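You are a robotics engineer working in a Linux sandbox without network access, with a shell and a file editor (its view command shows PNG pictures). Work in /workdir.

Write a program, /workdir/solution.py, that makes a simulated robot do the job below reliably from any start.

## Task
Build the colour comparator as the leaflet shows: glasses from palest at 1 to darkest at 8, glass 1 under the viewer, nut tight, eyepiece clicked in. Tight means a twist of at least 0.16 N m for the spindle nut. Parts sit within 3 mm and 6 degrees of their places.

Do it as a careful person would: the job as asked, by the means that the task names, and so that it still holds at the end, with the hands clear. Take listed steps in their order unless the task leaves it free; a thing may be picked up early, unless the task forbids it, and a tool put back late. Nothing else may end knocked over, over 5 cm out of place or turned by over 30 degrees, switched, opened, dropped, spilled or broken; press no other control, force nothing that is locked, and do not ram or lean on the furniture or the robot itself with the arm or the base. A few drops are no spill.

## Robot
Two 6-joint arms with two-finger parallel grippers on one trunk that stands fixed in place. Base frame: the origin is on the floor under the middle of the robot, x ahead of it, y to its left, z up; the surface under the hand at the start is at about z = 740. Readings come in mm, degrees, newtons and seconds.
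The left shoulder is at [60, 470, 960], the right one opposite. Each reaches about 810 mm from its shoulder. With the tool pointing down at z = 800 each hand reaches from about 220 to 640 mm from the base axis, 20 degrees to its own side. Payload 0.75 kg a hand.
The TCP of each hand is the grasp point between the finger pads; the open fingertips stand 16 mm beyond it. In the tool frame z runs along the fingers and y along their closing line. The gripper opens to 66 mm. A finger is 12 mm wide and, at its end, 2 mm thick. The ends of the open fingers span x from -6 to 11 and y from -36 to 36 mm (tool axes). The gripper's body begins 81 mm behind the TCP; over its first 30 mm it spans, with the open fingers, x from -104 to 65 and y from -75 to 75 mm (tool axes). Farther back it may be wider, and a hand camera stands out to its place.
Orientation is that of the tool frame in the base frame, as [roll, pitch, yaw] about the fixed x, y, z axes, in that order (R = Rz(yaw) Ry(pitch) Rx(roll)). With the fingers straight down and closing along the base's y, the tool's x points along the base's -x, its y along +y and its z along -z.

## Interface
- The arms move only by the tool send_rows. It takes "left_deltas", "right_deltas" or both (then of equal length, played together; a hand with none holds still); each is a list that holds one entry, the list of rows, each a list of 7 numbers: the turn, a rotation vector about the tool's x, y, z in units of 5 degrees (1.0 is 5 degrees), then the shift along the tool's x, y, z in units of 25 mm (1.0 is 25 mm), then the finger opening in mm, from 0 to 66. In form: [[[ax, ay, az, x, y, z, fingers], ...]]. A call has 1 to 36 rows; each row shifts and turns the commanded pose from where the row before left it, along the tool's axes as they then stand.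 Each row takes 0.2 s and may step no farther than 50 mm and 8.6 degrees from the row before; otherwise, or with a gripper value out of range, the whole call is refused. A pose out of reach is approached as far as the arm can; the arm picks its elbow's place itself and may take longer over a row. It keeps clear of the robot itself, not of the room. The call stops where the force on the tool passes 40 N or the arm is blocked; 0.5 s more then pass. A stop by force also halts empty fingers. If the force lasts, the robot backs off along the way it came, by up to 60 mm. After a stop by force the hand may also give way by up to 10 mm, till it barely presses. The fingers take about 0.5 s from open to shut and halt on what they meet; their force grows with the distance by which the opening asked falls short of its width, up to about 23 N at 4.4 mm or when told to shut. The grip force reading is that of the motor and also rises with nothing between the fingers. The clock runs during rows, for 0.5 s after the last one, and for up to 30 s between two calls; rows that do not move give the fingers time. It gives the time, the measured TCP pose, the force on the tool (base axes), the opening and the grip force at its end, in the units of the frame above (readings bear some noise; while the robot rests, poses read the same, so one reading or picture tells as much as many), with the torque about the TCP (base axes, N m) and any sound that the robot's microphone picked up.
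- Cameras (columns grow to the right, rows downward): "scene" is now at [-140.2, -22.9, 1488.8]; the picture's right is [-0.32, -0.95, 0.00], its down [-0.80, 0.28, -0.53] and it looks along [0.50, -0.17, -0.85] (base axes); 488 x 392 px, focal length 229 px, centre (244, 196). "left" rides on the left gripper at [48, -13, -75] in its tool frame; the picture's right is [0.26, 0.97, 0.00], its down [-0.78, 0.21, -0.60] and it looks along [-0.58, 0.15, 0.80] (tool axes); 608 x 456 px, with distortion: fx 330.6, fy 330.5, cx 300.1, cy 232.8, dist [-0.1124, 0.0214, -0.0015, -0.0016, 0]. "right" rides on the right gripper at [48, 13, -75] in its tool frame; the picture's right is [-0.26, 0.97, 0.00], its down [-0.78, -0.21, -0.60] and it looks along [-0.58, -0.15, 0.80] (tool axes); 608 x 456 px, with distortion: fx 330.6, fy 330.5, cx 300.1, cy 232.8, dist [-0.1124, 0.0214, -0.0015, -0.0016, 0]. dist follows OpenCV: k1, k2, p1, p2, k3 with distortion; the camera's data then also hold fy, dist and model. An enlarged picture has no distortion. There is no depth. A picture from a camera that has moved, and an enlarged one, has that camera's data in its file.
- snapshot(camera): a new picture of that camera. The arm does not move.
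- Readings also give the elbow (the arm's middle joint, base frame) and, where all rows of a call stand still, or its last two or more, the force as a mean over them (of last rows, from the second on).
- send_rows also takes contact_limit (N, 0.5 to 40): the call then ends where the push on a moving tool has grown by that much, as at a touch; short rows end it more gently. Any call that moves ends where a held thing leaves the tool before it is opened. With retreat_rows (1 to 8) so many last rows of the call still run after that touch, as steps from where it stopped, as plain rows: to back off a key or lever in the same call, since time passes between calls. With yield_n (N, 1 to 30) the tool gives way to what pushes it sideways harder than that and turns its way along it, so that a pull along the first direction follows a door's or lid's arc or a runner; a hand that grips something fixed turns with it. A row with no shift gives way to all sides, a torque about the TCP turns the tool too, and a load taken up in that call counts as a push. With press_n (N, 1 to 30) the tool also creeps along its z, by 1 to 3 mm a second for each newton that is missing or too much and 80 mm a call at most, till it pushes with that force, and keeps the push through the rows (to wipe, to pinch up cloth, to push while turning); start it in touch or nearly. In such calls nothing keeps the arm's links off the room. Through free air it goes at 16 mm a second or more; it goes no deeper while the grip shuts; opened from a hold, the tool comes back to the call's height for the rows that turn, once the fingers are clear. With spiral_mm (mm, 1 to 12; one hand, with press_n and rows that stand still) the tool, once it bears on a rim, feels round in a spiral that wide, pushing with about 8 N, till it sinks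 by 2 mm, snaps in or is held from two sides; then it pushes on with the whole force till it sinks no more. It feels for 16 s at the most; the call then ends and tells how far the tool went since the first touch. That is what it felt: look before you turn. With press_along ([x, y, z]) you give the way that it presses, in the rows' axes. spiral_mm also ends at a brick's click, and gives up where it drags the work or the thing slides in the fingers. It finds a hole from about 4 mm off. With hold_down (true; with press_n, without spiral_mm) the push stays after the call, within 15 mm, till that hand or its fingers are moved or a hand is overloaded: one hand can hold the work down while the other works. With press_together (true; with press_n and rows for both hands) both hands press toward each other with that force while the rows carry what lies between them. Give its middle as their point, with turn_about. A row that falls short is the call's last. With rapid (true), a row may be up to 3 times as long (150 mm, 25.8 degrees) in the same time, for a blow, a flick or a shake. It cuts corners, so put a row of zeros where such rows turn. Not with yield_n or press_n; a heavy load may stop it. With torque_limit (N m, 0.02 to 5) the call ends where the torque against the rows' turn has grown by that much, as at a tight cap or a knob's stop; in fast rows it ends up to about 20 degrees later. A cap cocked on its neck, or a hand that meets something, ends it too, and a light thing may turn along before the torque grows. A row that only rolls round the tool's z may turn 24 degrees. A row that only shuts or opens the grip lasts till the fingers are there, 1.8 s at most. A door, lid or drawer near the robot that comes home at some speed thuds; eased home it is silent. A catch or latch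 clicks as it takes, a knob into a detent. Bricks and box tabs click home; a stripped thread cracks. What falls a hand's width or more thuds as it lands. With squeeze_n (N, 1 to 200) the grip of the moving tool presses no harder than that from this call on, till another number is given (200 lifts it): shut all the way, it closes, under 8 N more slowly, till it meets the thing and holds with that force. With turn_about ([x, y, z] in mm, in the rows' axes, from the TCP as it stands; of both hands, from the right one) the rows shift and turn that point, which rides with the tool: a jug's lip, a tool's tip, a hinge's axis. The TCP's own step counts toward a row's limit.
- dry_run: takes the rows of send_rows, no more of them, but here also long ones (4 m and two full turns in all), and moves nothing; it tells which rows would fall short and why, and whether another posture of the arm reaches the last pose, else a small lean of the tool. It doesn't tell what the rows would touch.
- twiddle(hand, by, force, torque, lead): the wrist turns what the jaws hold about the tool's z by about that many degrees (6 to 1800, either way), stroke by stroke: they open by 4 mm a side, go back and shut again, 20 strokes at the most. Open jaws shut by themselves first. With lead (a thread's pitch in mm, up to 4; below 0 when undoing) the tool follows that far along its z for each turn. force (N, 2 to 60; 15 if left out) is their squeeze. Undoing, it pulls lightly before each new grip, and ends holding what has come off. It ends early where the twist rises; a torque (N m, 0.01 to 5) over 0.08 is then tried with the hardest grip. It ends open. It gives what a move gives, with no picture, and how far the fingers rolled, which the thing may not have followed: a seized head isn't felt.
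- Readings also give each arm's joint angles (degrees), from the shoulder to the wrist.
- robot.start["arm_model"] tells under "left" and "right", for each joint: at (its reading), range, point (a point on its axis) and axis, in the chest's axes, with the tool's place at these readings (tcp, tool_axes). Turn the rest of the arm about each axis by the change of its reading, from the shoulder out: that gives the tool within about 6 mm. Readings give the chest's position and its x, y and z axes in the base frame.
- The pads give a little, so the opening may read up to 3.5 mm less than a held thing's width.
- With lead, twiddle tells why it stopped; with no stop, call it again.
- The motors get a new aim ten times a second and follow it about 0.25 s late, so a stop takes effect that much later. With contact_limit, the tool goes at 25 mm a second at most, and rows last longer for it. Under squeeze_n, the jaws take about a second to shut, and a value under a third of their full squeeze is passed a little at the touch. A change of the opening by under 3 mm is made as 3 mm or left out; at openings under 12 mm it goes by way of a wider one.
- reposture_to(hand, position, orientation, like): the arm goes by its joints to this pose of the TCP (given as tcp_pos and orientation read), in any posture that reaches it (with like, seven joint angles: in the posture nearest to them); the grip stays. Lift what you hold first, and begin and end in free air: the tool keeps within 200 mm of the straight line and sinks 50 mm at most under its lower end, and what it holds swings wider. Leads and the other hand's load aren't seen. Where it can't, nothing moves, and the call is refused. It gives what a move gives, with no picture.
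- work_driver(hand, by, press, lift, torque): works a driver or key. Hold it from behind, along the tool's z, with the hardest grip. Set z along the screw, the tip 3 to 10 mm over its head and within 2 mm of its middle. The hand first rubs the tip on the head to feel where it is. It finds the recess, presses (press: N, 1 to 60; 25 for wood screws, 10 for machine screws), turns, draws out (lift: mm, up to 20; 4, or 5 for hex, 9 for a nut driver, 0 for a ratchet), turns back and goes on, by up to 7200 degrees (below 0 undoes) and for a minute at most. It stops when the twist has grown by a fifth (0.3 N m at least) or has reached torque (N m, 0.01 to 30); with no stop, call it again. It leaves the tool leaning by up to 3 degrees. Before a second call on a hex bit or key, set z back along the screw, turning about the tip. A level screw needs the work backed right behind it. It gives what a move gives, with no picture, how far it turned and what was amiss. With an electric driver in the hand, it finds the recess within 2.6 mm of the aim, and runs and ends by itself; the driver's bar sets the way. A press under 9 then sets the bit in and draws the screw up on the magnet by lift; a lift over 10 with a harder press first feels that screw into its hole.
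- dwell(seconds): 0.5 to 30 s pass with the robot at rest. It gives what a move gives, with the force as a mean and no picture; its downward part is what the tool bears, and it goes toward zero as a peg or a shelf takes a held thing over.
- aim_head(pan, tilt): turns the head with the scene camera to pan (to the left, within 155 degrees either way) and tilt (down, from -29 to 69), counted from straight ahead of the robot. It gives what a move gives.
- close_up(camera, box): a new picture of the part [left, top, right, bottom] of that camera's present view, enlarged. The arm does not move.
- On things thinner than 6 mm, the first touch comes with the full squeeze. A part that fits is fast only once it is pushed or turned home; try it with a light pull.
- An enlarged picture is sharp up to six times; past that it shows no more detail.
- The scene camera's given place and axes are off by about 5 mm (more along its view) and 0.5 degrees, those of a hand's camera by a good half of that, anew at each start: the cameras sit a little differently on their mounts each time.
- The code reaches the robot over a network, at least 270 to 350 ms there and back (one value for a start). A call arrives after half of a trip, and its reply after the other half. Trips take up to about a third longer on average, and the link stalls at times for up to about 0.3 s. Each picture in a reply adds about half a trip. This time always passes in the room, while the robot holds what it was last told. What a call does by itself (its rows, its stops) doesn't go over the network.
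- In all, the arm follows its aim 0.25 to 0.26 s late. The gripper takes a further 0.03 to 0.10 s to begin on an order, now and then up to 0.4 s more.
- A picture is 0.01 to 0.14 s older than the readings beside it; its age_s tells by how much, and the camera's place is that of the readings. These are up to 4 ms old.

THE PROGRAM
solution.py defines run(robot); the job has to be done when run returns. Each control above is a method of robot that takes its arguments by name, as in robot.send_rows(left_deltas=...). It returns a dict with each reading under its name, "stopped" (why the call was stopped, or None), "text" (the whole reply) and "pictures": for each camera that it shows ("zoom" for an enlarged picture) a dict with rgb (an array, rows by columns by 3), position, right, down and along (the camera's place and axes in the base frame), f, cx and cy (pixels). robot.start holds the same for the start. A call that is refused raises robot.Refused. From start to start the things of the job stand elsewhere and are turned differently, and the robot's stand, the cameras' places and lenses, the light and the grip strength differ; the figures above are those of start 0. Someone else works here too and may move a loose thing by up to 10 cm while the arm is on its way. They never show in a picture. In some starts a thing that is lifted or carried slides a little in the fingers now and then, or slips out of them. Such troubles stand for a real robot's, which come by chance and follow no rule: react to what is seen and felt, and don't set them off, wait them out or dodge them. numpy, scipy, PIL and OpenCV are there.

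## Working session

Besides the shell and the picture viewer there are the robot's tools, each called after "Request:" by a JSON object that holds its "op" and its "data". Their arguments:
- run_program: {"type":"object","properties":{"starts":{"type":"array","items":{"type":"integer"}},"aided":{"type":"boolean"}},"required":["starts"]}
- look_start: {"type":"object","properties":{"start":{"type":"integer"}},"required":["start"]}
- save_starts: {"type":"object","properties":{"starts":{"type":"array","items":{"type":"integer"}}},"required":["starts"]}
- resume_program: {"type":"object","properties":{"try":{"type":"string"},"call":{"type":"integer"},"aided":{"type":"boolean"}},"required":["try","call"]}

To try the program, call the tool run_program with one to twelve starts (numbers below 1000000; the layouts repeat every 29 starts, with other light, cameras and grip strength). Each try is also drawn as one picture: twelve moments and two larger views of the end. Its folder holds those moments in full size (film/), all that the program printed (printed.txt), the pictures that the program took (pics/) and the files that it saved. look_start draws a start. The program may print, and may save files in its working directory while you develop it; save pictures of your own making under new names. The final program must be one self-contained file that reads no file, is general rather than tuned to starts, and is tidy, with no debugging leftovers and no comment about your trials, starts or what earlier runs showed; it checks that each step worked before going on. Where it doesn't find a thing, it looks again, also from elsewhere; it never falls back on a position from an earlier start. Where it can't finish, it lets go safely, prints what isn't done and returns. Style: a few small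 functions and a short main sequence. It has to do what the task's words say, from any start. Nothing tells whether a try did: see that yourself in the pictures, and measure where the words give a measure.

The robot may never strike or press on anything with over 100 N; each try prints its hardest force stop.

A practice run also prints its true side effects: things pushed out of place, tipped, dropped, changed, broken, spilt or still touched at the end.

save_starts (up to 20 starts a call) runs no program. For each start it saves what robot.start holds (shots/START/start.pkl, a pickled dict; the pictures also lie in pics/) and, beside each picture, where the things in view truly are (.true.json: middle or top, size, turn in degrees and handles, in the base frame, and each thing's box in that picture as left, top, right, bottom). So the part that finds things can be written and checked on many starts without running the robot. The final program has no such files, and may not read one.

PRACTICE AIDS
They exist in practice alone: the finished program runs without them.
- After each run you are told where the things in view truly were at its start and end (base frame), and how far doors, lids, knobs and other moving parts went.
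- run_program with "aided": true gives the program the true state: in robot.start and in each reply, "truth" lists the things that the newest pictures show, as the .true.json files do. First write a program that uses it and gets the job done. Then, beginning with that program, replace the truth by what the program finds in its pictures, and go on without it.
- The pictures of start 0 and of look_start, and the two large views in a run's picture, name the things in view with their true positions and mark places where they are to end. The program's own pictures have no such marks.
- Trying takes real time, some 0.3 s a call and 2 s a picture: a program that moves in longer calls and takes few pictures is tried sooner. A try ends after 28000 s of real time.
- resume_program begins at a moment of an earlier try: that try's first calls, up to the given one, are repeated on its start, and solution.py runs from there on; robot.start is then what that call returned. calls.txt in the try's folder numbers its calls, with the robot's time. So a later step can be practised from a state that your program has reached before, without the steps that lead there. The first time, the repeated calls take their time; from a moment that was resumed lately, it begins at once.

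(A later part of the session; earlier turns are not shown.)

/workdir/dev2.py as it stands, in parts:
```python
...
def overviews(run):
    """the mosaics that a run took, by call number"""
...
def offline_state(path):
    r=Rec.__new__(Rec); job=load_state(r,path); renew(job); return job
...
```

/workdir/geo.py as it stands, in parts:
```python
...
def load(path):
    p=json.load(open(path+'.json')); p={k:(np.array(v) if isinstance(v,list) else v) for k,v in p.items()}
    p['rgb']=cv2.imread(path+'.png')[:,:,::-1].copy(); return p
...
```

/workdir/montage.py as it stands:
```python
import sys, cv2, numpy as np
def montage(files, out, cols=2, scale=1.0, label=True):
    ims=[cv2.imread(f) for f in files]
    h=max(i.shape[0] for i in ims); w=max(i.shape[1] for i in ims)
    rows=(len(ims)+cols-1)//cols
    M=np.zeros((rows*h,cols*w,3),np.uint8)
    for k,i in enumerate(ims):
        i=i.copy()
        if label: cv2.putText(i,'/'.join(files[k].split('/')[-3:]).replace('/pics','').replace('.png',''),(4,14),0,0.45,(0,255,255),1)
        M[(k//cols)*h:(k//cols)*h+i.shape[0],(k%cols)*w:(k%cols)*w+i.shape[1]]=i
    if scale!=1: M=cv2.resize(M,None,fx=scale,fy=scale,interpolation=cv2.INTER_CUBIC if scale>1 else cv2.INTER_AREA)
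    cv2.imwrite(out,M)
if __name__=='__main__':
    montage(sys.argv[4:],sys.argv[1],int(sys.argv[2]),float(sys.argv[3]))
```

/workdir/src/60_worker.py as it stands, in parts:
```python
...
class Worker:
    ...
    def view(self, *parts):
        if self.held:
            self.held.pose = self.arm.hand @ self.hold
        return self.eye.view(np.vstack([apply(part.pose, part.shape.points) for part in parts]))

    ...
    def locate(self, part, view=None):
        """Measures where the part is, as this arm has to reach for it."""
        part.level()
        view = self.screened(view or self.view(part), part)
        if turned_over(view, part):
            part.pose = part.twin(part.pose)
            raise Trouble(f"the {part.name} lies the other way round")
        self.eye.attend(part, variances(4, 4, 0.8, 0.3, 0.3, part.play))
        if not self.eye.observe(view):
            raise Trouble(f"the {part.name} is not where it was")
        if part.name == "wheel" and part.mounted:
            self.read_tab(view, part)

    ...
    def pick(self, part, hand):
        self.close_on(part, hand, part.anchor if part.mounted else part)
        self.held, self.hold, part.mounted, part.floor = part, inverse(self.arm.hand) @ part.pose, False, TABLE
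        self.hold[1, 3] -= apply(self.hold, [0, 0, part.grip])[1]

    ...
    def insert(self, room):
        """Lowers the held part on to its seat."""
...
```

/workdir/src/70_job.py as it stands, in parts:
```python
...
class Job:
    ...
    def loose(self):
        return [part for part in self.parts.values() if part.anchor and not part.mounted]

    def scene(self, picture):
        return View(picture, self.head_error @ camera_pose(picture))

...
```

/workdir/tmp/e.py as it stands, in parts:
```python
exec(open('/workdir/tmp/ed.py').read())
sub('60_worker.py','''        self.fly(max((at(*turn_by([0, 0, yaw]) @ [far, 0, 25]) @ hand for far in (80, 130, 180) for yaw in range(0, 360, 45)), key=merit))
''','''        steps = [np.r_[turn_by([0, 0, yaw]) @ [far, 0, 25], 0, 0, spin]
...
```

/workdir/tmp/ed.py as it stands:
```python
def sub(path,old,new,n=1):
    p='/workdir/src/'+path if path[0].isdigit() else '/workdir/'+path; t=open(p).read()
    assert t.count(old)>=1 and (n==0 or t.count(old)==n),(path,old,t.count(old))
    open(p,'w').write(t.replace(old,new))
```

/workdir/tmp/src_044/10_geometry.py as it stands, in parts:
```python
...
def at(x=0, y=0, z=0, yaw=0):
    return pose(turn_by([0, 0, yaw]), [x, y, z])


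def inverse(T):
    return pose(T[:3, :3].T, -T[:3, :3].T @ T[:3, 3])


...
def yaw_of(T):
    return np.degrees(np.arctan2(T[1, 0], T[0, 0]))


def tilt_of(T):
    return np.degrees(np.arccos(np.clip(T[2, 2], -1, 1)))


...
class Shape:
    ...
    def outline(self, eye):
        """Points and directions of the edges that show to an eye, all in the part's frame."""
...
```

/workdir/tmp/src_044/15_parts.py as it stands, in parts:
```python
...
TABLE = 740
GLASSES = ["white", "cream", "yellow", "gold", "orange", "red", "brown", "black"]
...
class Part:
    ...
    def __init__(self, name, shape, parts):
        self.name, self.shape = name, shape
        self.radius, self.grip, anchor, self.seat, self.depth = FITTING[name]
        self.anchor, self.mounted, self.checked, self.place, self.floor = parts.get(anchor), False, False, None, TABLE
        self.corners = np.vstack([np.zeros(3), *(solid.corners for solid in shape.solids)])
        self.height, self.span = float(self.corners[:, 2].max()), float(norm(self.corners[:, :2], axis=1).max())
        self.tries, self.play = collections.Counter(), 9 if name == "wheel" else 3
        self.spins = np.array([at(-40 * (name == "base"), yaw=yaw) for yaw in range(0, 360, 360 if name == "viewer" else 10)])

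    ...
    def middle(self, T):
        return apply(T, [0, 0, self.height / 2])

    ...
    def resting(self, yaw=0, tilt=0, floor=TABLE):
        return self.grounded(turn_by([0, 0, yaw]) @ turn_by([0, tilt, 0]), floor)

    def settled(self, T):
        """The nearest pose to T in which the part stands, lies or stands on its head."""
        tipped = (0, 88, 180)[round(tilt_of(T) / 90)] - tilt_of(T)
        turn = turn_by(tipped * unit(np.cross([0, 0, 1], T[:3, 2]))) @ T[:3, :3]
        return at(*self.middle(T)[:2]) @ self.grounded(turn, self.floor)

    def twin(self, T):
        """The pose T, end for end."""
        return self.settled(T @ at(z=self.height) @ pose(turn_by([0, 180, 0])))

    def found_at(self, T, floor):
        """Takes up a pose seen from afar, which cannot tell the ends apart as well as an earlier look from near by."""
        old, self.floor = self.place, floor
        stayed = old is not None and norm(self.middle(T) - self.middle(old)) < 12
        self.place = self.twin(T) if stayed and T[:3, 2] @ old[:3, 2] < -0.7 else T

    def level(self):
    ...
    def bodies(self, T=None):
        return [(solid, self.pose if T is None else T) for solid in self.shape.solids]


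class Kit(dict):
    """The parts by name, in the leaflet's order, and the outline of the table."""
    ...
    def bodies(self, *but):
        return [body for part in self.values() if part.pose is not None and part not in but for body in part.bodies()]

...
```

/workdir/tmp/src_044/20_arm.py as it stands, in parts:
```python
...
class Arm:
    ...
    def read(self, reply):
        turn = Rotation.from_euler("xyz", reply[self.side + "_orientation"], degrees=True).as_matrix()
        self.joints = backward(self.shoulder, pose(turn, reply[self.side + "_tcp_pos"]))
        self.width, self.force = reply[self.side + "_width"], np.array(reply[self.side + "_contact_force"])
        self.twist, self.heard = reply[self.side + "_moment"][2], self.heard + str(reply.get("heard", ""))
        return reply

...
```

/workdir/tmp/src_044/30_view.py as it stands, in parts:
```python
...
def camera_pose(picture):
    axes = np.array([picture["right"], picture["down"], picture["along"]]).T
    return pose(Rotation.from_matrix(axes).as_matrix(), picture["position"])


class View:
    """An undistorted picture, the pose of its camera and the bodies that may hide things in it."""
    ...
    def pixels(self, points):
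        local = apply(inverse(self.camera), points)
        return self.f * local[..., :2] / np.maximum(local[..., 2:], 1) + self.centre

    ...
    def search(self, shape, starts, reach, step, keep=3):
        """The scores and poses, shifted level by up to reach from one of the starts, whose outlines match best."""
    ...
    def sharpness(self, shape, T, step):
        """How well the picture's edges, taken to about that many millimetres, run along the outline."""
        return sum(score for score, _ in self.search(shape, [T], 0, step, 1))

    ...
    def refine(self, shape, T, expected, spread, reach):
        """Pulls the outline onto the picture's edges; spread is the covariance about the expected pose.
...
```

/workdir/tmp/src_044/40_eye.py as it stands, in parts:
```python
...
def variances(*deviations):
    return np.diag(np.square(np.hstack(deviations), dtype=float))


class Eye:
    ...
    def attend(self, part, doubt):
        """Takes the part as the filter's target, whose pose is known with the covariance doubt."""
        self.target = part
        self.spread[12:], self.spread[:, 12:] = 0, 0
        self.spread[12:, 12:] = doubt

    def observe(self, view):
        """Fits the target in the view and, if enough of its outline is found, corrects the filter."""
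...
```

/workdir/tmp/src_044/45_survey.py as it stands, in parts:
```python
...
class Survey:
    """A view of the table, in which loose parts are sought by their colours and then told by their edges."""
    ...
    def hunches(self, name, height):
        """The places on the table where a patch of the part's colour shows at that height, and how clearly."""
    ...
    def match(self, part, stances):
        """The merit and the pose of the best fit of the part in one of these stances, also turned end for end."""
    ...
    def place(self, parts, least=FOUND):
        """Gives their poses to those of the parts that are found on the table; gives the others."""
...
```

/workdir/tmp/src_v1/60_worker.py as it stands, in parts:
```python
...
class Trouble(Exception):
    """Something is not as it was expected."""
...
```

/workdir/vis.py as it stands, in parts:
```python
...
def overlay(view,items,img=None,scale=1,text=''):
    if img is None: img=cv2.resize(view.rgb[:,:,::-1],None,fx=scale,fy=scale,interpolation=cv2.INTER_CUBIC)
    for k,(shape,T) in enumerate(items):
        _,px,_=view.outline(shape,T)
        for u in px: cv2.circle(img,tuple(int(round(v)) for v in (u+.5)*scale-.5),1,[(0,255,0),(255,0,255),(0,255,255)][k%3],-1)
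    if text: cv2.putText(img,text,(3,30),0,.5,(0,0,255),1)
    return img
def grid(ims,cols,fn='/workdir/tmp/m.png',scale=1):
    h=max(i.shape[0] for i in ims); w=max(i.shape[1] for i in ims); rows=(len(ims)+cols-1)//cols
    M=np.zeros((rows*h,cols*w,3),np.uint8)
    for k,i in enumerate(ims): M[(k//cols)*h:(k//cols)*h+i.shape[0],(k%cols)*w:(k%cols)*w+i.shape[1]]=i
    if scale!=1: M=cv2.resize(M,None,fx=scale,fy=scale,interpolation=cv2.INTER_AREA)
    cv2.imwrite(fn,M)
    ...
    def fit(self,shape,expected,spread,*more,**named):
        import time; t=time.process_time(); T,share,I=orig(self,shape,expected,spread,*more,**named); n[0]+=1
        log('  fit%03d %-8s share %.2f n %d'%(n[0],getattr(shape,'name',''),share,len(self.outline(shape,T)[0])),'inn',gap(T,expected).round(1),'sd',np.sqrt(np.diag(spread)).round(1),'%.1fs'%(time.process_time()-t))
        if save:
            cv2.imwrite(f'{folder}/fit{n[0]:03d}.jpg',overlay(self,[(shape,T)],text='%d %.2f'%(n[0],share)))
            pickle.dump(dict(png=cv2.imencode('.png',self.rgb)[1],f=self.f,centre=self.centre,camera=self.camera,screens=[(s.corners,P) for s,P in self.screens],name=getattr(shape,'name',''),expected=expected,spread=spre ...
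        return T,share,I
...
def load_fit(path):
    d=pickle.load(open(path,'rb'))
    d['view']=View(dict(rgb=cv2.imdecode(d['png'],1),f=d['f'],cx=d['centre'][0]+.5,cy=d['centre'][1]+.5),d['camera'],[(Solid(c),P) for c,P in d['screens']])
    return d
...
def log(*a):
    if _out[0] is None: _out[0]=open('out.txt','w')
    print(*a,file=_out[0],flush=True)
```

```bash
cd /workdir && cat src/45_survey.py
```

```text
# ---------------------------------------------------------------- finding the parts on the table

ZOOM, PITCH = 5, 2.5
ZONE = np.stack(np.meshgrid(np.arange(225, 730, PITCH), np.arange(-625, 626, PITCH), TABLE, indexing="ij"), -1)[:, :, 0]

# By part, in the order of search: its colour as a multiple of the table's, and the height and size of that patch.
LOOKS = {"base": ((1.71, 1.35, 1.01), 34, 45), "wheel": ((1.2, 1.01, 0.88), 6, 30), "viewer": ((0.6, 0.89, 0.78), 24, 20),
         "cell": ((1.08, 0.63, 0.38), 30, 11), "shield": ((0.33, 0.29, 0.27), 35, 16), "cover": ((0.72, 0.66, 0.61), 10, 8),
         "eyepiece": ((0.43, 0.37, 0.32), 25, 9), "nut": ((1.57, 1.04, 0.33), 13, 8), "filter": ((0.45, 0.56, 1.04), 11, 8),
         "white": ((1.98, 1.64, 1.38), 12, 4), "cream": ((1.95, 1.51, 0.9), 12, 4), "yellow": ((1.91, 1.38, 0.26), 12, 4),
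         "gold": ((1.57, 0.92, 0.28), 12, 4), "orange": ((1.71, 0.55, 0.29), 12, 4), "red": ((1.23, 0.34, 0.3), 12, 4),
         "brown": ((0.68, 0.38, 0.31), 12, 4), "black": ((0.42, 0.35, 0.31), 12, 4)}


def mosaic(whole, tiles):
    """Enlarged tiles of a picture, put together and each brought to the exposure of the whole."""
    rgb = cv2.resize(whole["rgb"], None, fx=ZOOM, fy=ZOOM)
    for tile in tiles:
        k = whole["f"] * ZOOM / tile["f"]
        warp = np.c_[k * np.eye(2), [whole[c] * ZOOM - 0.5 - k * (tile[c] - 0.5) for c in ("cx", "cy")]]
        sharp = cv2.warpAffine(tile["rgb"], warp, rgb.shape[1::-1], borderMode=cv2.BORDER_REPLICATE)
        inside = cv2.warpAffine(np.ones(tile["rgb"].shape[:2], np.uint8), warp, rgb.shape[1::-1], flags=cv2.INTER_NEAREST) > 0
        gain = np.median(rgb[inside][::11] / (sharp[inside][::11] + 0.5), axis=0)
        rgb[inside] = np.minimum(255, gain * sharp[inside])
    return dict(whole, rgb=rgb, **{key: whole[key] * ZOOM for key in ("f", "cx", "cy")})


def overview(robot):
    """A sharp picture of the whole table from the head."""
    whole = robot.snapshot(camera="scene")["pictures"]["scene"]
    size = np.array(whole["rgb"].shape[1::-1])
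    tile, pixels = size // ZOOM, View(whole, camera_pose(whole)).pixels(ZONE[::10, ::10] + [0, 0, 20]).reshape(-1, 2)
    low, high = (pixels.min(0) - 4).clip(0, size), (pixels.max(0) + 4).clip(0, size)
    starts = [np.linspace(a, b - side, 1 + int((b - a) / side)).round() for a, b, side in zip(low, high, tile)]
    boxes = [np.r_[corner, corner + tile].astype(int).tolist() for corner in itertools.product(*starts)]
    return mosaic(whole, [robot.close_up(camera="scene", box=box)["pictures"]["zoom"] for box in boxes])


def largest_patch(mask):
    """The outline of the largest patch of a mask."""
    return max(cv2.findContours(mask.astype(np.uint8), cv2.RETR_EXTERNAL, cv2.CHAIN_APPROX_SIMPLE)[0], key=cv2.contourArea)


class Survey:
    """A view of the table, in which loose parts are sought by their colours and then told by their edges."""

    def __init__(self, view, bodies):
        self.view, self.free = view, np.ones(view.rgb.shape[:2], np.float32)
        self.rule_out(bodies)
        spots = view.pixels(ZONE[::3, ::3]).astype(np.float32)
        self.table = np.median(cv2.remap(view.rgb, spots, None, 0)[cv2.remap(self.free, spots, None, 0) > 0], axis=0)
        self.outside = self.off_table()

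    def off_table(self):
        """What lies round the table, and the unknown wide things that reach over it from the picture's border."""
        rgb = np.where(self.free[..., None] > 0, self.view.rgb, self.table.astype(np.uint8))
        tint = np.log((cv2.resize(rgb, None, fx=0.25, fy=0.25, interpolation=cv2.INTER_AREA) + 10.0) / (self.table + 10))
        foreign = ((tint.std(2) > 0.075) | (tint.mean(2) < -0.35)).astype(np.uint8)
        foreign = cv2.morphologyEx(foreign, cv2.MORPH_CLOSE, np.ones((3, 3)))
        kernel = np.ones((int(25 * self.view.scale(at(*self.view.on_plane(self.view.size / 2, TABLE)[0]))) | 1,) * 2)
        labels = cv2.connectedComponents(cv2.erode(foreign, kernel))[1]
        outer = np.isin(labels, np.r_[labels[[0, -1]].ravel(), labels[:, [0, -1]].ravel()]) & (labels > 0)
        top = cv2.convexHull(largest_patch(1 - foreign))
        outer = cv2.dilate(outer.astype(np.uint8), kernel) | cv2.fillConvexPoly(np.ones_like(foreign), top, 0)
        return cv2.resize(outer, self.view.size.tolist()) > 0

    def table_outline(self):
        corners = cv2.approxPolyDP(largest_patch(~self.outside), 5, True)[:, 0]
        return self.view.on_plane(corners, TABLE)[:, :2].astype(np.float32)

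    def rule_out(self, bodies):
        self.view.screens += bodies
        for solid, T in bodies:
            pixels = self.view.pixels(apply(T, solid.corners)).clip(-9999, 9999).round().astype(np.int32)
            cv2.fillConvexPoly(self.free, cv2.convexHull(pixels), 0)

    def hunches(self, name, height):
        """The places on the table where a patch of the part's colour shows at that height, and how clearly."""
        colour, _, size = LOOKS[name]
        spots = self.view.pixels(ZONE + [0, 0, height]).astype(np.float32)
        misfit = np.log((cv2.remap(self.view.rgb, spots, None, cv2.INTER_LINEAR) / self.table + 0.3) / np.add(colour, 0.3))
        free = self.free if size >= 20 else self.free * ~self.outside
        like = np.exp(-misfit.mean(2) ** 2 / 0.08 - misfit.var(2) / 0.004) * cv2.remap(free, spots, None, 0)
        like = cv2.GaussianBlur(like, (0, 0), 0.7 * size / PITCH) - 0.6 * cv2.blur(like, (int(8 * size / PITCH),) * 2)
        for _ in range(12):
            best = np.unravel_index(like.argmax(), like.shape)
            if like[best] > 0.15:
                yield like[best], ZONE[best]
            cv2.circle(like, np.array(best[::-1]).tolist(), int((12 + 2 * size) / PITCH), 0, -1)

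    def match(self, part, stances):
        """The merit and the pose of the best fit of the part in one of these stances, also turned end for end."""
        _, height, size = LOOKS[part.name]
        step, patches, rough = 1.2 + size / 15, [apply(T, [0, 0, height]) for T in stances], []
        for clarity, spot in self.hunches(part.name, patches[0][2] - TABLE):
            starts = [at(*(spot - patch)[:2]) @ T for T, patch in zip(stances, patches)]
            rough += [(score + 0.3 * clarity, clarity, T) for score, T in self.view.search(part.shape, starts, 8 + size, step, 2)]
        found = [(0, None)]
        for _, clarity, T in sorted(rough, key=lambda item: -item[0])[:3]:
            middle = at(*part.middle(T))
            for twin in [T, middle @ at(yaw=180) @ inverse(middle) @ T][:len(stances)]:
                fit, share, _ = self.view.refine(part.shape, twin, twin, variances(8, 8, 0.2, 0.3, 0.3, 10), 2 * step)
                sharpness = self.view.sharpness(part.shape, fit, 1)
                found.append(((share + sharpness + 0.5 * clarity) / 2.5, fit))
                log("      ", part.name, "%.2f %.2f %.2f" % (share, sharpness, clarity), fit[:3, 3], round(tilt_of(fit)), round(yaw_of(fit)))
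        return max(found, key=lambda item: item[0])

    def find(self, part, floor=TABLE, least=FOUND):
        """The part's pose on that floor, upright or fallen over, or None."""
        yaws = {"base": range(0, 360, 6), "viewer": range(0, 360, 8), "wheel": range(0, 45, 5)}.get(part.name, [0])
        merit, T = self.match(part, [part.resting(yaw, 0, floor) for yaw in yaws])
        for tilt, yaws in [(88, range(0, 360, 15))] * (part.span < 25) + [(180, [0])] * (part.name == "eyepiece"):
            if merit < 0.72:
                rival, fallen = self.match(part, [part.resting(yaw, tilt, floor) for yaw in yaws])
                merit, T = (rival, fallen) if rival > merit + 0.03 else (merit, T)
        log("   find", part.name, floor, round(merit, 2))
        return T if merit > least else None

    def place(self, parts, least=FOUND):
        """Gives their poses to those of the parts that are found on the table; gives the others."""
        missing = []
        for part in sorted(parts, key=lambda part: list(LOOKS).index(part.name)):
            T = self.find(part, TABLE, least)
            if T is None:
                missing.append(part)
            else:
                part.found_at(T, TABLE)
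                self.rule_out(part.bodies())
        return missing


def disturbed(before, after, parts):
    """Whether the place of any of these parts looks different in two views from the same camera pose."""
    change = np.log(after.tone / before.tone)
    change = np.abs(change - np.median(change, axis=(0, 1))).max(2)
    spots = [after.pixels(apply(part.pose, part.shape.points))[None].astype(np.float32) for part in parts]
    log("  glance", [(part.name, round(float(x), 3)) for part, pixels in zip(parts, spots) if (x := np.percentile(cv2.remap(change, pixels, None, 0), 75)) > 0.025])
    return any(np.percentile(cv2.remap(change, pixels, None, 0), 75) > 0.05 for pixels in spots)


def tabbed_cup(view, wheel):
    """The number of the cup, from 0, beside which the green tab shows, or None."""
    patch = list(itertools.product(range(15, 23), range(-4, 5), [0]))
    spots = view.pixels([apply(wheel @ cup, patch) for cup in CUPS]).astype(np.float32)
    red, green, blue = np.moveaxis(cv2.remap(view.rgb, spots, None, 0).astype(float), -1, 0)
    counts = np.sum(green > 1.3 * np.maximum(red, blue) + 5, axis=1)
    log("  tab", counts)
    return counts.argmax() if counts.max() > 4 + 3 * np.sort(counts)[-2] else None


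def turned_over(view, part):
    """Whether a part whose ends differ shows the other way round; the cell is told by its white cap, the nut by its boss."""
    mark = Shape().drum(13.65, 3.7, 15, rims=[], sides=False).ring(8.6, 0) if part.name == "nut" else part.shape

    def likeness(T):
        T = view.fit(part.shape, T, variances(5, 5, 1.5, 1, 1, 3))[0]
        if part.name == "cell":
            return view.whiteness(apply(T, [[0, 0, z] for z in range(70, 74)]) + [0, 0, 16])
        return view.sharpness(mark, T, 0.4) or 0.42

    doubtful = part.name in ("nut", "eyepiece") or part.name == "cell" and tilt_of(part.pose) > 45
    return doubtful and not part.mounted and likeness(part.twin(part.pose)) > max(0.4, likeness(part.pose) + 0.08)
```

```bash
cd /workdir && sed -n '/STEP mount_gold/,$p' runs/045_start79/out.txt | grep -E "route|fit[0-9]|TROUBLE|find gold|HEARD|^       gold" | cut -c1-130 | sed -n 22,90p; python montage.py tmp/m.png 4 0.5 $(for n in 047 048 049 051 052 053 057 058 059 060 061 062; do echo runs/045_start79/fit$n.jpg; done)
```

```text
  fit052 gold     share 0.53 n 101 inn [ 2.1  4.6 -2.   0.4  0.   5.9] sd [4.6 4.9 1.8 1.2 1.2 3.2] 0.0s
  fit053 gold     share 0.48 n 69 inn [0.4 1.  0.5 0.3 0.6 0.4] sd [0.6 1.1 1.1 1.5 1.2 1.1] 0.1s
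  fit054 gold     share 0.49 n 69 inn [ 0.5  1.   0.9 -0.   0.7  0.5] sd [1.8 4.  4.  7.4 3.8 2.1] 0.1s
TROUBLE the gold is not in the fingers
  fit055 gold     share 0.46 n 69 inn [-0.1  0.9  0.4  0.1  0.2  0.2] sd [0.5 1.1 1.1 1.5 1.2 1.1] 0.0s
  fit056 gold     share 0.51 n 60 inn [  0.4  -3.5  -2.9 -14.3  -0.3  -0.4] sd [0.7 4.3 4.  8.  2.3 2.1] 0.1s
       gold 0.48 0.51 0.55 [425.69  70.51 740.  ] 0 0
       gold 0.60 0.40 0.55 [431.72  70.69 740.  ] 0 0
       gold 0.61 0.57 0.63 [431.37  71.51 749.96] 88 -169
       gold 0.55 0.57 0.63 [418.36  69.04 749.96] 88 11
       gold 0.55 0.56 0.63 [418.28  69.05 749.96] 88 11
       gold 0.62 0.57 0.63 [431.51  71.52 749.96] 88 -170
   find gold 740 0.6
  fit057          share 0.94 n 66 inn [-3.4  0.5  4.7 -0.   0.  -0.1] sd [3.5 3.5 3.5 0.4 0.4 0.4] 0.0s
  fit058 base     share 0.84 n 391 inn [ 0.1  8.3  3.8  1.  -1.3  1.2] sd [10.5 12.5  7.2  2.4  1.8  4.3] 0.8s
  fit059 base     share 0.96 n 317 inn [ 1.8  0.1  1.3 -0.4 -0.3 -0.3] sd [6.4 3.6 2.6 0.8 0.8 0.6] 0.2s
  fit060 base     share 0.72 n 397 inn [-1.   0.1 -0.3  0.1  0.1  0. ] sd [2.5 2.5 3.  0.4 0.4 0.3] 0.3s
  fit061 base     share 0.75 n 400 inn [-0.  -0.   0.   0.1 -0.1 -0. ] sd [0.7 0.6 0.7 0.2 0.2 0.2] 0.2s
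  fit062 base     share 0.90 n 376 inn [ 0.2  1.4  0.8  0.4 -0.3  0. ] sd [1.  1.3 1.3 0.3 0.3 0.2] 0.3s
  fit063          share 0.95 n 66 inn [ 2.4  0.9 -2.9 -0.   0.2  0. ] sd [3.5 3.5 3.5 0.4 0.4 0.4] 0.0s
  fit064 base     share 0.80 n 342 inn [-2.4  0.  -7.3  1.9 -2.9 -2.8] sd [9.6 7.4 9.  1.8 2.7 3.6] 0.8s
  fit065 base     share 0.85 n 311 inn [ 1.8  3.1  1.   0.6 -0.2  0.8] sd [2.8 3.5 2.5 0.6 0.6 0.6] 0.3s
  fit066 base     share 0.80 n 332 inn [-1.  -1.1  0.5  0.1 -0.1 -0.1] sd [2.4 2.8 3.4 0.4 0.4 0.4] 0.3s
  fit067 base     share 0.77 n 373 inn [ 0.8 -0.6 -0.5  0.1 -0.2  0. ] sd [0.6 0.7 0.7 0.2 0.2 0.2] 0.2s
  fit068 base     share 0.90 n 384 inn [-0.7 -0.2 -0.6  0.1  0.1  0. ] sd [1.3 1.2 1.5 0.3 0.3 0.3] 0.3s
  route gold left (-36, 0) cost 3.1 + 1.3 None
  fit069 gold     share 0.43 n 94 inn [ 0.6 -1.  -1.1  0.2 -0.6  1.9] sd [4.4 4.4 1.7 1.2 1.2 3.2] 0.0s
TROUBLE the gold is not where it was
       gold 0.48 0.50 0.55 [425.85  70.47 740.  ] 0 0
       gold 0.51 0.35 0.55 [431.79  71.34 740.  ] 0 0
       gold 0.65 0.57 0.63 [431.42  71.25 749.96] 88 -171
       gold 0.56 0.57 0.63 [418.61  69.05 749.96] 88 10
       gold 0.57 0.57 0.63 [431.02  71.55 749.96] 88 -168
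       gold 0.57 0.55 0.63 [418.42  68.77 749.96] 88 16
   find gold 740 0.62
  route gold right (-48, 0) cost 2.0 + 4.1 None
  fit070 gold     share 0.60 n 101 inn [ 2.7 -0.6 -1.9 -0.1  0.  -1.1] sd [6.4 5.5 4.3 1.2 1.2 3.2] 0.0s
TROUBLE the fingers have not shut on the gold
       gold 0.48 0.50 0.60 [426.82  70.59 740.  ] 0 0
       gold 0.46 0.48 0.60 [424.31  70.84 740.  ] 0 0
       gold 0.55 0.56 0.60 [431.53  71.29 749.97] 88 -174
       gold 0.51 0.51 0.60 [419.66  70.62 749.97] 88 4
       gold 0.60 0.55 0.60 [430.25  72.44 749.96] 88 -165
       gold 0.53 0.57 0.60 [417.82  68.86 749.96] 88 15
   find gold 740 0.58
  fit071          share 0.98 n 66 inn [-3.4  0.5  4.9 -0.   0.1 -0. ] sd [3.5 3.5 3.5 0.4 0.4 0.4] 0.0s
  fit072 base     share 0.74 n 402 inn [-0.3  3.1  3.   0.5 -1.3  0.2] sd [10.8 10.8  7.1  2.1  2.1  4.4] 0.9s
  fit073 base     share 0.92 n 373 inn [-2.  -1.3 -1.7 -0.3  0.1 -0.1] sd [2.9 4.6 4.2 1.  0.6 0.5] 0.3s
  fit074 base     share 0.86 n 358 inn [ 0.5  0.5  0.5  0.2 -0.1  0.2] sd [2.  1.1 1.5 0.3 0.4 0.3] 0.3s
  fit075 base     share 0.94 n 315 inn [ 1.9  0.1  0.5 -0.3 -0.2 -0.3] sd [2.1 2.6 2.1 0.5 0.4 0.3] 0.3s
  fit076 base     share 0.70 n 396 inn [-1.1 -0.4 -0.1 -0.   0.1  0.1] sd [2.1 2.3 2.9 0.4 0.3 0.2] 0.3s
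  fit077          share 1.00 n 66 inn [ 2.5  0.9 -3.  -0.1  0.2  0. ] sd [3.5 3.5 3.5 0.4 0.4 0.4] 0.0s
  fit078 base     share 0.76 n 387 inn [ -9.4 -10.8  -1.5   1.6  -3.1  -3.9] sd [9.1 7.9 8.9 2.  2.5 3.7] 0.8s
  fit079 base     share 0.90 n 415 inn [ 2.1  0.9  2.3 -0.  -0.   0.5] sd [4.7 2.1 3.5 0.4 0.8 0.6] 0.3s
  fit080 base     share 0.86 n 340 inn [ 0.4 -0.3  0.5 -0.3  0.1  0. ] sd [1.6 2.  1.9 0.4 0.3 0.4] 0.3s
  fit081 base     share 0.87 n 311 inn [-0.4  2.4  0.5  0.4  0.2  0.2] sd [2.  1.9 2.1 0.4 0.5 0.3] 0.3s
  fit082 base     share 0.79 n 331 inn [-0.3 -0.2 -0.   0.1  0.   0. ] sd [1.8 2.5 3.3 0.4 0.3 0.2] 0.3s
  route gold right (-36, 0) cost 5.1 + 1.8 None
  fit083 gold     share 0.26 n 94 inn [-0.2 -0.5  2.1  0.1  0.1 -1.1] sd [6.3 5.5 4.5 1.3 1.2 3.2] 0.1s
TROUBLE the gold is not where it was
       gold 0.56 0.49 0.59 [426.37  70.85 740.  ] 0 0
       gold 0.50 0.49 0.59 [425.04  70.74 740.  ] 0 0
       gold 0.59 0.58 0.59 [431.09  71.79 749.96] 88 -168
       gold 0.60 0.57 0.59 [417.64  68.99 749.96] 88 12
       gold 0.65 0.57 0.59 [431.99  71.26 749.97] 88 -174
       gold 0.55 0.57 0.59 [418.74  69.91 749.97] 88 6
   find gold 740 0.61
  route gold left (-48, 0) cost 3.2 + 3.6 None
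  fit084 gold     share 0.40 n 102 inn [ 1.9 -1.1 -0.8 -0.   0.3 -0.7] sd [4.4 4.3 2.  1.2 1.2 3.2] 0.0s
```

View /workdir/tmp/m.png

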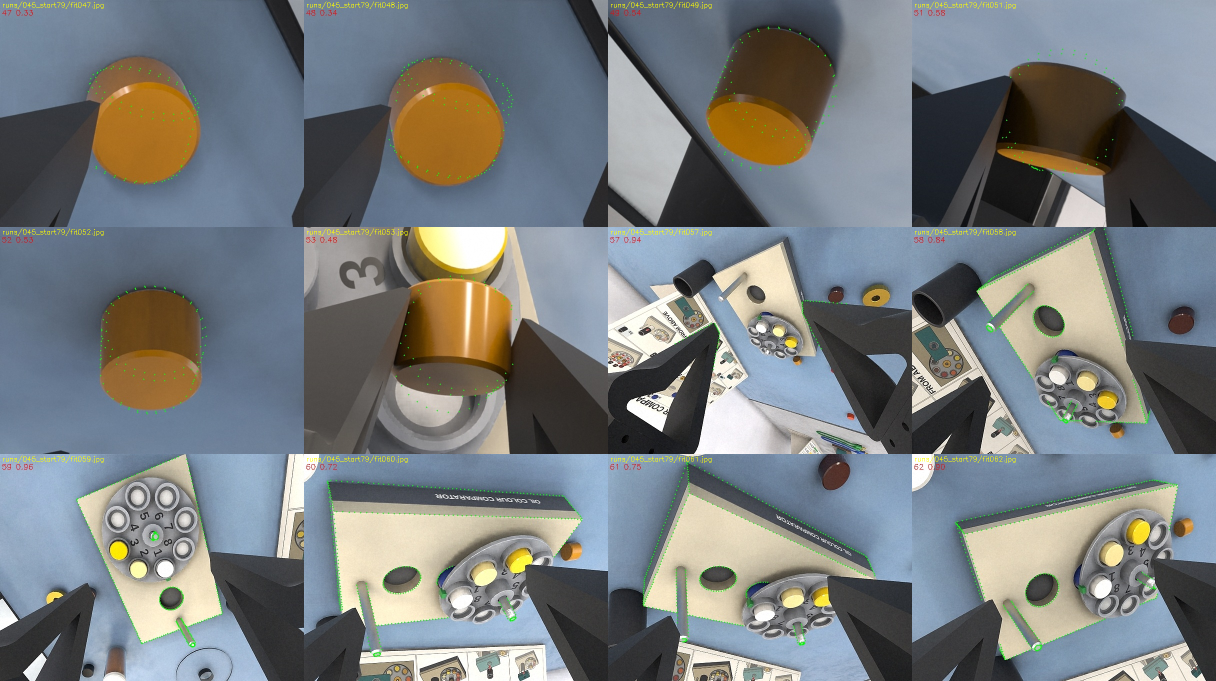

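```bash
cd /workdir && ls runs/045_start79/fit08[3-9].jpg; grep -n "^       gold\|find gold" runs/045_start79/out.txt | head -12; cat > tmp/a.py <<'E'
import sys; sys.path.insert(0,'/workdir')
from dev2 import *
ov=overviews('045_start79'); print(list(ov))
ims=[]
for n in ('069','070','083','084'):
    ims.append(cv2.resize(cv2.imread(f'runs/045_start79/fit{n}.jpg'),(400,300)))
keys=list(ov)
for k,p in ((keys[2],(235,354,747)),(keys[-1],(428,68,750))):
    m=ov[k](); pickle.dump(m,open(f'tmp/mos79_{k}.pkl','wb')); v=View(m,camera_pose(m)); u=v.pixels(np.array(p,float)).astype(int)
    ims.append(cv2.resize(m['rgb'][u[1]-150:u[1]+150,u[0]-200:u[0]+200,::-1],(400,300)))
    ims.append(cv2.resize(m['rgb'][u[1]-37:u[1]+38,u[0]-50:u[0]+50,::-1],(400,300),interpolation=cv2.INTER_CUBIC))
grid(ims,4,scale=0.8)
E
python - < tmp/a.py
```

```text
runs/045_start79/fit083.jpg
runs/045_start79/fit084.jpg
runs/045_start79/fit085.jpg
98:       gold 0.60 0.58 0.18 [234.26 356.58 749.96] 88 -136
99:       gold 0.62 0.58 0.18 [224.29 346.69 749.96] 88 45
100:       gold 0.60 0.58 0.18 [224.29 346.72 749.96] 88 45
101:       gold 0.64 0.58 0.18 [234.28 356.59 749.96] 88 -135
102:   find gold 740 0.52
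307:       gold 0.65 0.57 0.17 [234.3  356.54 749.96] 88 -137
308:       gold 0.64 0.57 0.17 [224.08 347.01 749.97] 88 43
309:       gold 0.63 0.57 0.17 [224.2  346.85 749.97] 88 44
310:       gold 0.65 0.57 0.17 [234.31 356.55 749.96] 88 -137
311:   find gold 740 0.52
365:       gold 0.62 0.58 0.18 [234.13 356.6  749.96] 88 -133
366:       gold 0.65 0.58 0.18 [224.36 346.56 749.96] 88 45
[4, 41, 51, 234, 252, 310, 357, 381, 428, 446]
```

View /workdir/tmp/m.png

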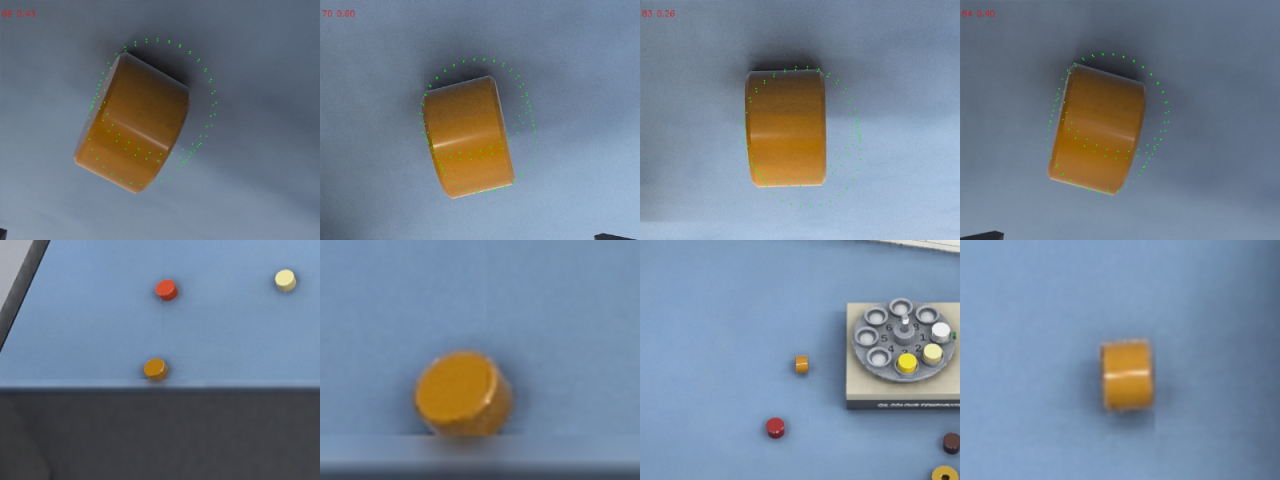

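```bash
cd /workdir && cat > tmp/a.py <<'E'
import sys; sys.path.insert(0,'/workdir')
from dev2 import *
import vis
vis.log=print
job=offline_state('runs/045_start79/state_mount_yellow.pkl'); g=job.parts['gold']
ims=[]
for k,p in ((51,(235,354,747)),(446,(428,68,750))):
    m=pickle.load(open(f'tmp/mos79_{k}.pkl','rb')); v=job.scene(m)
    S=Survey(v,job.parts.bodies(*job.loose())); u=v.pixels(np.array(p,float)).astype(int)
    print([ (round(float(c),2),s) for c,s in S.hunches('gold',12)], S.table, m['rgb'][u[1],u[0]]/S.table)
    o=m['rgb'].copy(); o[S.outside]//=2
    ims.append(cv2.resize(o[u[1]-37:u[1]+38,u[0]-50:u[0]+50,::-1],(400,300),interpolation=cv2.INTER_CUBIC))
    if k==446:
        for yaw in range(0,180,15):
            T=at(428,68)@g.resting(yaw,88); sc,T=v.search(g.shape,[T],8,1.47,1)[0]
            f,sh,_=v.refine(g.shape,T,T,variances(8,8,.2,.3,.3,10),3)
            print(yaw,'%.2f %.2f %.2f'%(sc,sh,v.sharpness(g.shape,f,1)),g.middle(f),round(yaw_of(f)),len(v.outline(g.shape,f)[0]))
            if yaw in(0,90):
                o=overlay(v,[(g.shape,f)],scale=1); ims.append(cv2.resize(o[u[1]-37:u[1]+38,u[0]-50:u[0]+50],(400,300),interpolation=cv2.INTER_CUBIC))
grid(ims,4,scale=0.8)
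E
python - < tmp/a.py; sed -n 60,146p src/10_geometry.py
```

```text
[(0.29, array([275. , -97.5, 740. ])), (0.18, array([277.5, -77.5, 740. ]))] [126. 155. 184.] [1.37 0.75 0.1 ]
[(0.61, array([430.,  70., 740.])), (0.3, array([275. , -97.5, 740. ])), (0.17, array([277.5, -77.5, 740. ]))] [127. 156. 186.] [1.57 0.93 0.34]
0 0.58 0.65 0.56 [424.24  70.57 750.2 ] 8 110
15 0.60 0.64 0.57 [423.88  70.38 750.19] 11 110
30 0.48 0.50 0.51 [423.61  70.   750.19] 25 110
45 0.36 0.62 0.33 [422.33  71.48 750.19] 40 111
60 0.26 0.56 0.27 [422.54  70.12 750.2 ] 58 110
75 0.35 0.75 0.54 [425.12  67.24 750.19] 97 129
90 0.53 0.77 0.54 [425.13  67.23 750.19] 98 128
105 0.51 0.77 0.53 [427.05  67.54 750.19] 99 128
120 0.33 0.60 0.31 [424.    70.43 750.2 ] 122 113
135 0.28 0.51 0.26 [422.87  70.69 750.2 ] 137 110
150 0.31 0.35 0.36 [425.35  65.09 750.19] 156 110
165 0.48 0.48 0.47 [427.97  70.97 750.19] 180 108

    def __init__(self, corners):
        self.corners = np.array(corners, float)
        self.faces = np.unique(ConvexHull(self.corners).equations.round(4), axis=0)
        self.middle = self.corners.mean(0)
        self.radius = norm(self.corners - self.middle, axis=1).max()

    def clearance(self, points):
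        return (points @ self.faces[:, :3].T + self.faces[:, 3]).max(1)

    def hides(self, points, eye, margin):
        """Which of the points the body, grown by the margin, hides from the eye."""
        start = points @ self.faces[:, :3].T + self.faces[:, 3] - margin
        slope = (eye - points) @ self.faces[:, :3].T
        cut = -start / np.where(np.abs(slope) < 1e-9, 1e-9, slope)
        enter = np.where(slope < 0, cut, 0).max(1)
        leave = np.where(slope < 0, 1, cut).min(1)
        return np.maximum(enter, 0) < np.minimum(leave, 1)


class Shape:
    """The edges by which a part is seen and the solids which it fills; z is its axis."""

    def __init__(self):
        self.points, self.ways = np.zeros((2, 0, 3))
        self.rounds, self.solids, self.holes = [], [], []

    def add(self, points, ways):
        self.points, self.ways = np.vstack([self.points, points]), np.vstack([self.ways, ways])
        return self

    def ring(self, r, z, x=0, y=0, mouth=None):
        """A circular edge; one that is sunk in a hole shows only through the mouth of that radius and height."""
        a = np.linspace(0, 2 * np.pi, int(16 + 1.6 * r), endpoint=False)
        out = np.c_[np.cos(a), np.sin(a), 0 * a]
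        if mouth:
            self.holes.append((len(self.points) + np.arange(len(a)), *mouth, x, y))
        return self.add(out * r + [x, y, z], np.cross([0, 0, 1], out))

    def line(self, a, b):
        return self.add(*line_samples(np.array(a, float), np.array(b, float)))

    def drum(self, r, z0, z1, x=0, y=0, rims=(0, 1), sides=True, bevel=0.0):
        """An upright cylinder."""
        a = np.linspace(0, 2 * np.pi, 24, endpoint=False)
        self.solids.append(Solid([[x + r * np.cos(t), y + r * np.sin(t), z] for t in a for z in (z0 + bevel, z1 - bevel)]))
        for rim in rims:
            self.ring(r, (z0 + bevel, z1 - bevel)[rim], x, y)
            if bevel:
                self.ring(r - bevel, (z0, z1)[rim], x, y)
        if sides:
            self.rounds.append((r, z0 + bevel, z1 - bevel, x, y))
        return self

    def block(self, x, y, z, edges=True):
        corners = np.array(list(itertools.product(x, y, z)), float)
        self.solids.append(Solid(corners))
        for a, b in itertools.combinations(corners, 2):
            if edges and np.count_nonzero(a - b) == 1:
                self.line(a, b)
        return self

    def outline(self, eye):
        """Points and directions of the edges that show to an eye, all in the part's frame."""
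        points, ways = [self.points], [self.ways]
        for r, z0, z1, x, y in self.rounds:
            bearing = np.arctan2(eye[1] - y, eye[0] - x)
            spread = np.arccos(min(1, r / np.hypot(eye[0] - x, eye[1] - y)))
            for a in (bearing - spread, bearing + spread) if spread > 0.3 else ():
                foot = np.array([x + r * np.cos(a), y + r * np.sin(a), z0])
                more = line_samples(foot, foot + [0, 0, z1 - z0])
                points.append(more[0]), ways.append(more[1])
        points, ways = np.vstack(points), np.vstack(ways)
        hidden = np.zeros(len(points), bool)
        for solid in self.solids:
            hidden |= solid.hides(points, eye, -0.3)
        for sunk, r, z, x, y in self.holes:
            passes = points[sunk] + (eye - points[sunk]) * (z - points[sunk, 2:]) / (eye[2] - points[sunk, 2:])
            hidden[sunk] = (norm(passes[:, :2] - [x, y], axis=1) > r) | (eye[2] < z)
        return points[~hidden], ways[~hidden]


def line_samples(a, b):
    count = int(5 + norm(b - a) / 4)
    share = (np.arange(count)[:, None] + 0.5) / count
    return a + share * (b - a), np.tile(unit(b - a), (count, 1))
```

View /workdir/tmp/m.png

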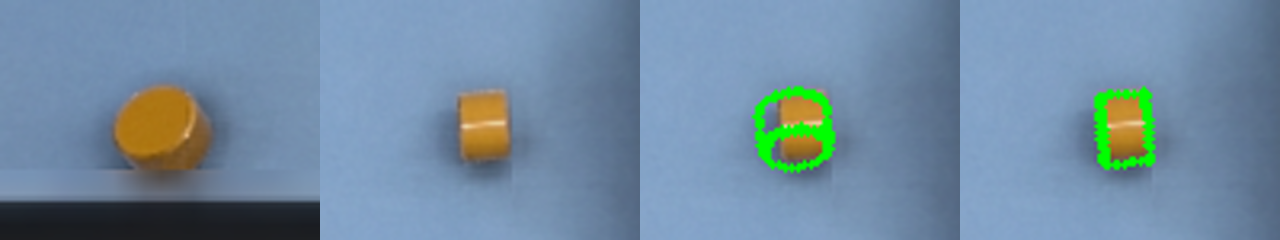

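```bash
cd /workdir && cat > tmp/a.py <<'E'
exec(open('/workdir/tmp/ed.py').read())
sub('15_parts.py','''    def settled(self, T):''','''    def stances(self, floor):
        """The poses in which the part may rest on that floor, in groups: upright, lying and on its head."""
        upright = {"base": range(0, 360, 6), "viewer": range(0, 360, 8), "wheel": range(0, 45, 5)}.get(self.name, [0])
        lying = range(0, 180 if self.name in ("filter", "shield", *GLASSES) else 360, 15)
        groups = [(0, upright)] + [(88, lying)] * (self.span < 25) + [(180, [0])] * (self.name == "eyepiece")
        return [[self.resting(yaw, tilt, floor) for yaw in yaws] for tilt, yaws in groups]

    def settled(self, T):''')
sub('15_parts.py','''        """Takes up a pose seen from afar, which cannot tell the ends apart as well as an earlier look from near by."""
        old, self.floor = self.place, floor
        stayed = old is not None and norm(self.middle(T) - self.middle(old)) < 12
        self.place = self.twin(T) if stayed and T[:3, 2] @ old[:3, 2] < -0.7 else T
''','''        """Takes up a pose seen from afar, which cannot tell how the part lies as well as an earlier look from near by."""
        old, self.floor = self.place, floor
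        stayed = old is not None and norm(self.middle(T) - self.middle(old)) < 12
        if not (stayed and self.studied):
            self.place, self.studied = self.twin(T) if stayed and T[:3, 2] @ old[:3, 2] < -0.7 else T, False
''')
sub('15_parts.py','''        self.anchor, self.mounted, self.checked, self.place, self.floor = parts.get(anchor), False, False, None, TABLE
''','''        self.anchor, self.place, self.floor = parts.get(anchor), None, TABLE
        self.studied = self.mounted = self.checked = False  # seen loose from near by; put on its seat; seen to sit right
''')
sub('45_survey.py','''        yaws = {"base": range(0, 360, 6), "viewer": range(0, 360, 8), "wheel": range(0, 45, 5)}.get(part.name, [0])
        merit, T = self.match(part, [part.resting(yaw, 0, floor) for yaw in yaws])
        for tilt, yaws in [(88, range(0, 360, 15))] * (part.span < 25) + [(180, [0])] * (part.name == "eyepiece"):
            if merit < 0.72:
                rival, fallen = self.match(part, [part.resting(yaw, tilt, floor) for yaw in yaws])
''','''        upright, *others = part.stances(floor)
        merit, T = self.match(part, upright)
        for stances in others:
            if merit < 0.72:
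                rival, fallen = self.match(part, stances)
''')
sub('45_survey.py','''def turned_over(view, part):''','''def other_stance(view, part):
    """The pose of a small loose part, if the near view shows that it rests otherwise than was thought; else None."""
    if part.mounted or part.span > 25:
        return None
    spread, spot = variances(5, 5, 1.5, 1, 1, 5), at(*part.middle(part.pose)[:2])
    share = view.fit(part.shape, part.pose, spread)[1]
    if share < 0.7:
        rivals = [view.fit(part.shape, spot @ T, spread) for T in itertools.chain(*part.stances(part.floor))]
        T, best, _ = max(rivals, key=lambda fit: fit[1])
        log("  stance", part.name, "%.2f %.2f" % (share, best), round(tilt_of(part.pose)), round(tilt_of(T)))
        if best > max(share + 0.12, 0.62):
            return part.settled(T)
    return part.twin(part.pose) if turned_over(view, part) else None


def turned_over(view, part):''')
sub('45_survey.py','''    return doubtful and not part.mounted and likeness''','''    return doubtful and likeness''')
sub('60_worker.py','''        if turned_over(view, part):
            part.pose = part.twin(part.pose)
            raise Trouble(f"the {part.name} lies the other way round")
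        self.eye.attend(part, variances(4, 4, 0.8, 0.3, 0.3, part.play))
        if not self.eye.observe(view):
            raise Trouble(f"the {part.name} is not where it was")
''','''        if (T := other_stance(view, part)) is not None:
            part.pose, part.studied = T, True
            raise Trouble(f"the {part.name} lies otherwise than was thought")
        self.eye.attend(part, variances(4, 4, 0.8, 0.3, 0.3, part.play))
        if not self.eye.observe(view):
            part.studied = False
            raise Trouble(f"the {part.name} is not where it was")
''')
sub('60_worker.py','''        self.held, self.hold, part.mounted, part.floor = part, inverse(self.arm.hand) @ part.pose, False, TABLE
''','''        self.held, self.hold = part, inverse(self.arm.hand) @ part.pose
        part.studied, part.mounted, part.floor = False, False, TABLE
''')
E
python - < tmp/a.py && cat > tmp/st.py <<'E'
import sys; sys.path.insert(0,'/workdir')
from vis import *
import vis,time
cv2.setNumThreads(1)
K=Kit(); out=[]; vis.log=lambda *a: out.append(' '.join(map(str,a))); vis.turned_over=lambda v,p:False
runs=sorted(glob.glob('/workdir/runs/045_start*')+glob.glob('/workdir/runs/044_start*'),key=lambda r:r[-2:]!='79')[int(sys.argv[1])::2]
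t0=time.time(); n=0
for r in runs:
    if time.time()-t0>170: break
    for l in open(r+'/out.txt'):
        if not l.startswith('  fit') or 'share' not in l: continue
        w=l.split(); name=w[1]
        if name not in K or K[name].span>25: continue
        sd=np.array(l.split('sd [')[1].split(']')[0].split(),float)
        if sd[0]<3 or sd[1]<3 or sd[3]>2 or (sd[0]==5 and sd[2]==1.5 and sd[3]==1): continue
        n+=1
        if float(w[3])>0.74: continue
        d=load_fit(f'{r}/{w[0]}.pkl'); p=K[name]; p.place=d['expected']; out.clear()
        T=other_stance(d['view'],p)
        if out: print(r[-11:],w[0],w[3],out[0],'SWITCH %.0f'%np.degrees(np.arccos(T[:3,2]@p.place[:3,2])) if T is not None else '',flush=True)
        if T is not None: cv2.imwrite(f'/workdir/tmp/sw_{r[-11:]}_{w[0]}.jpg',overlay(d['view'],[(p.shape,T)],text=out[0]))
print('views',n,'time',time.time()-t0)
E
rm -f tmp/sw_*; (OMP_NUM_THREADS=1 timeout 280 python - 0 < tmp/st.py > tmp/st0.txt 2>&1 & OMP_NUM_THREADS=1 timeout 280 python - 1 < tmp/st.py > tmp/st1.txt 2>&1; wait); cat tmp/st0.txt tmp/st1.txt | head -120
```

```text
045_start79 fit047 0.33   stance gold 0.32 0.96 88 0 SWITCH 88
045_start79 fit048 0.34   stance gold 0.32 0.98 88 0 SWITCH 88
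045_start79 fit049 0.54   stance gold 0.59 0.91 88 1 SWITCH 88
045_start79 fit052 0.53   stance gold 0.50 0.90 88 0 SWITCH 88
045_start79 fit069 0.43   stance gold 0.44 0.88 88 90 SWITCH 94
045_start79 fit070 0.60   stance gold 0.57 0.85 88 90 SWITCH 93
045_start79 fit083 0.26   stance gold 0.21 0.95 88 89 SWITCH 97
045_start79 fit084 0.40   stance gold 0.40 0.90 88 89 SWITCH 88
045_start79 fit085 0.42   stance gold 0.48 0.86 88 90 SWITCH 95
045_start64 fit093 -0.00   stance nut -0.00 0.01 0 88 
045_start68 fit123 0.60   stance eyepiece 0.62 0.61 88 89 
044_start36 fit125 0.70   stance eyepiece 0.61 0.64 88 88 
044_start36 fit128 0.63   stance eyepiece 0.63 0.64 88 88 
044_start48 fit042 0.00   stance cream 0.00 0.01 0 88 
044_start48 fit128 0.65   stance eyepiece 0.66 0.64 88 87 
044_start56 fit118 0.68   stance cell 0.68 0.68 0 1 
044_start56 fit138 0.65   stance eyepiece 0.67 0.74 88 88 
044_start50 fit031 0.00   stance white 0.00 0.01 0 88 
044_start50 fit120 0.63   stance eyepiece 0.67 0.67 88 89 
044_start50 fit125 0.63   stance eyepiece 0.64 0.64 88 88 
044_start54 fit052 -0.00   stance gold -0.00 0.00 0 88 
044_start54 fit134 0.71   stance cell 0.69 0.69 0 0 
views 210 time 30.62644100189209
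045_start63 fit124 0.64   stance eyepiece 0.65 0.65 88 88 
045_start63 fit129 0.60   stance eyepiece 0.60 0.65 88 88 
045_start61 fit061 0.00   stance orange 0.00 0.00 0 0 
045_start61 fit175 0.69   stance eyepiece 0.68 0.67 88 87 
045_start86 fit127 0.70   stance eyepiece 0.69 0.70 88 89 
045_start65 fit118 0.67   stance eyepiece 0.68 0.68 88 88 
045_start47 fit015 -0.01   stance black -0.01 0.01 0 88 
045_start47 fit133 0.67   stance eyepiece 0.68 0.67 88 88 
044_start41 fit127 0.66   stance eyepiece 0.65 0.68 88 88 
044_start28 fit015 0.00   stance filter 0.00 0.01 0 88 
044_start40 fit137 0.65   stance eyepiece 0.65 0.74 88 88 
044_start29 fit041 0.01   stance yellow 0.01 0.03 0 88 
044_start29 fit124 0.70   stance eyepiece 0.69 0.70 88 88 
views 211 time 20.63541579246521
```

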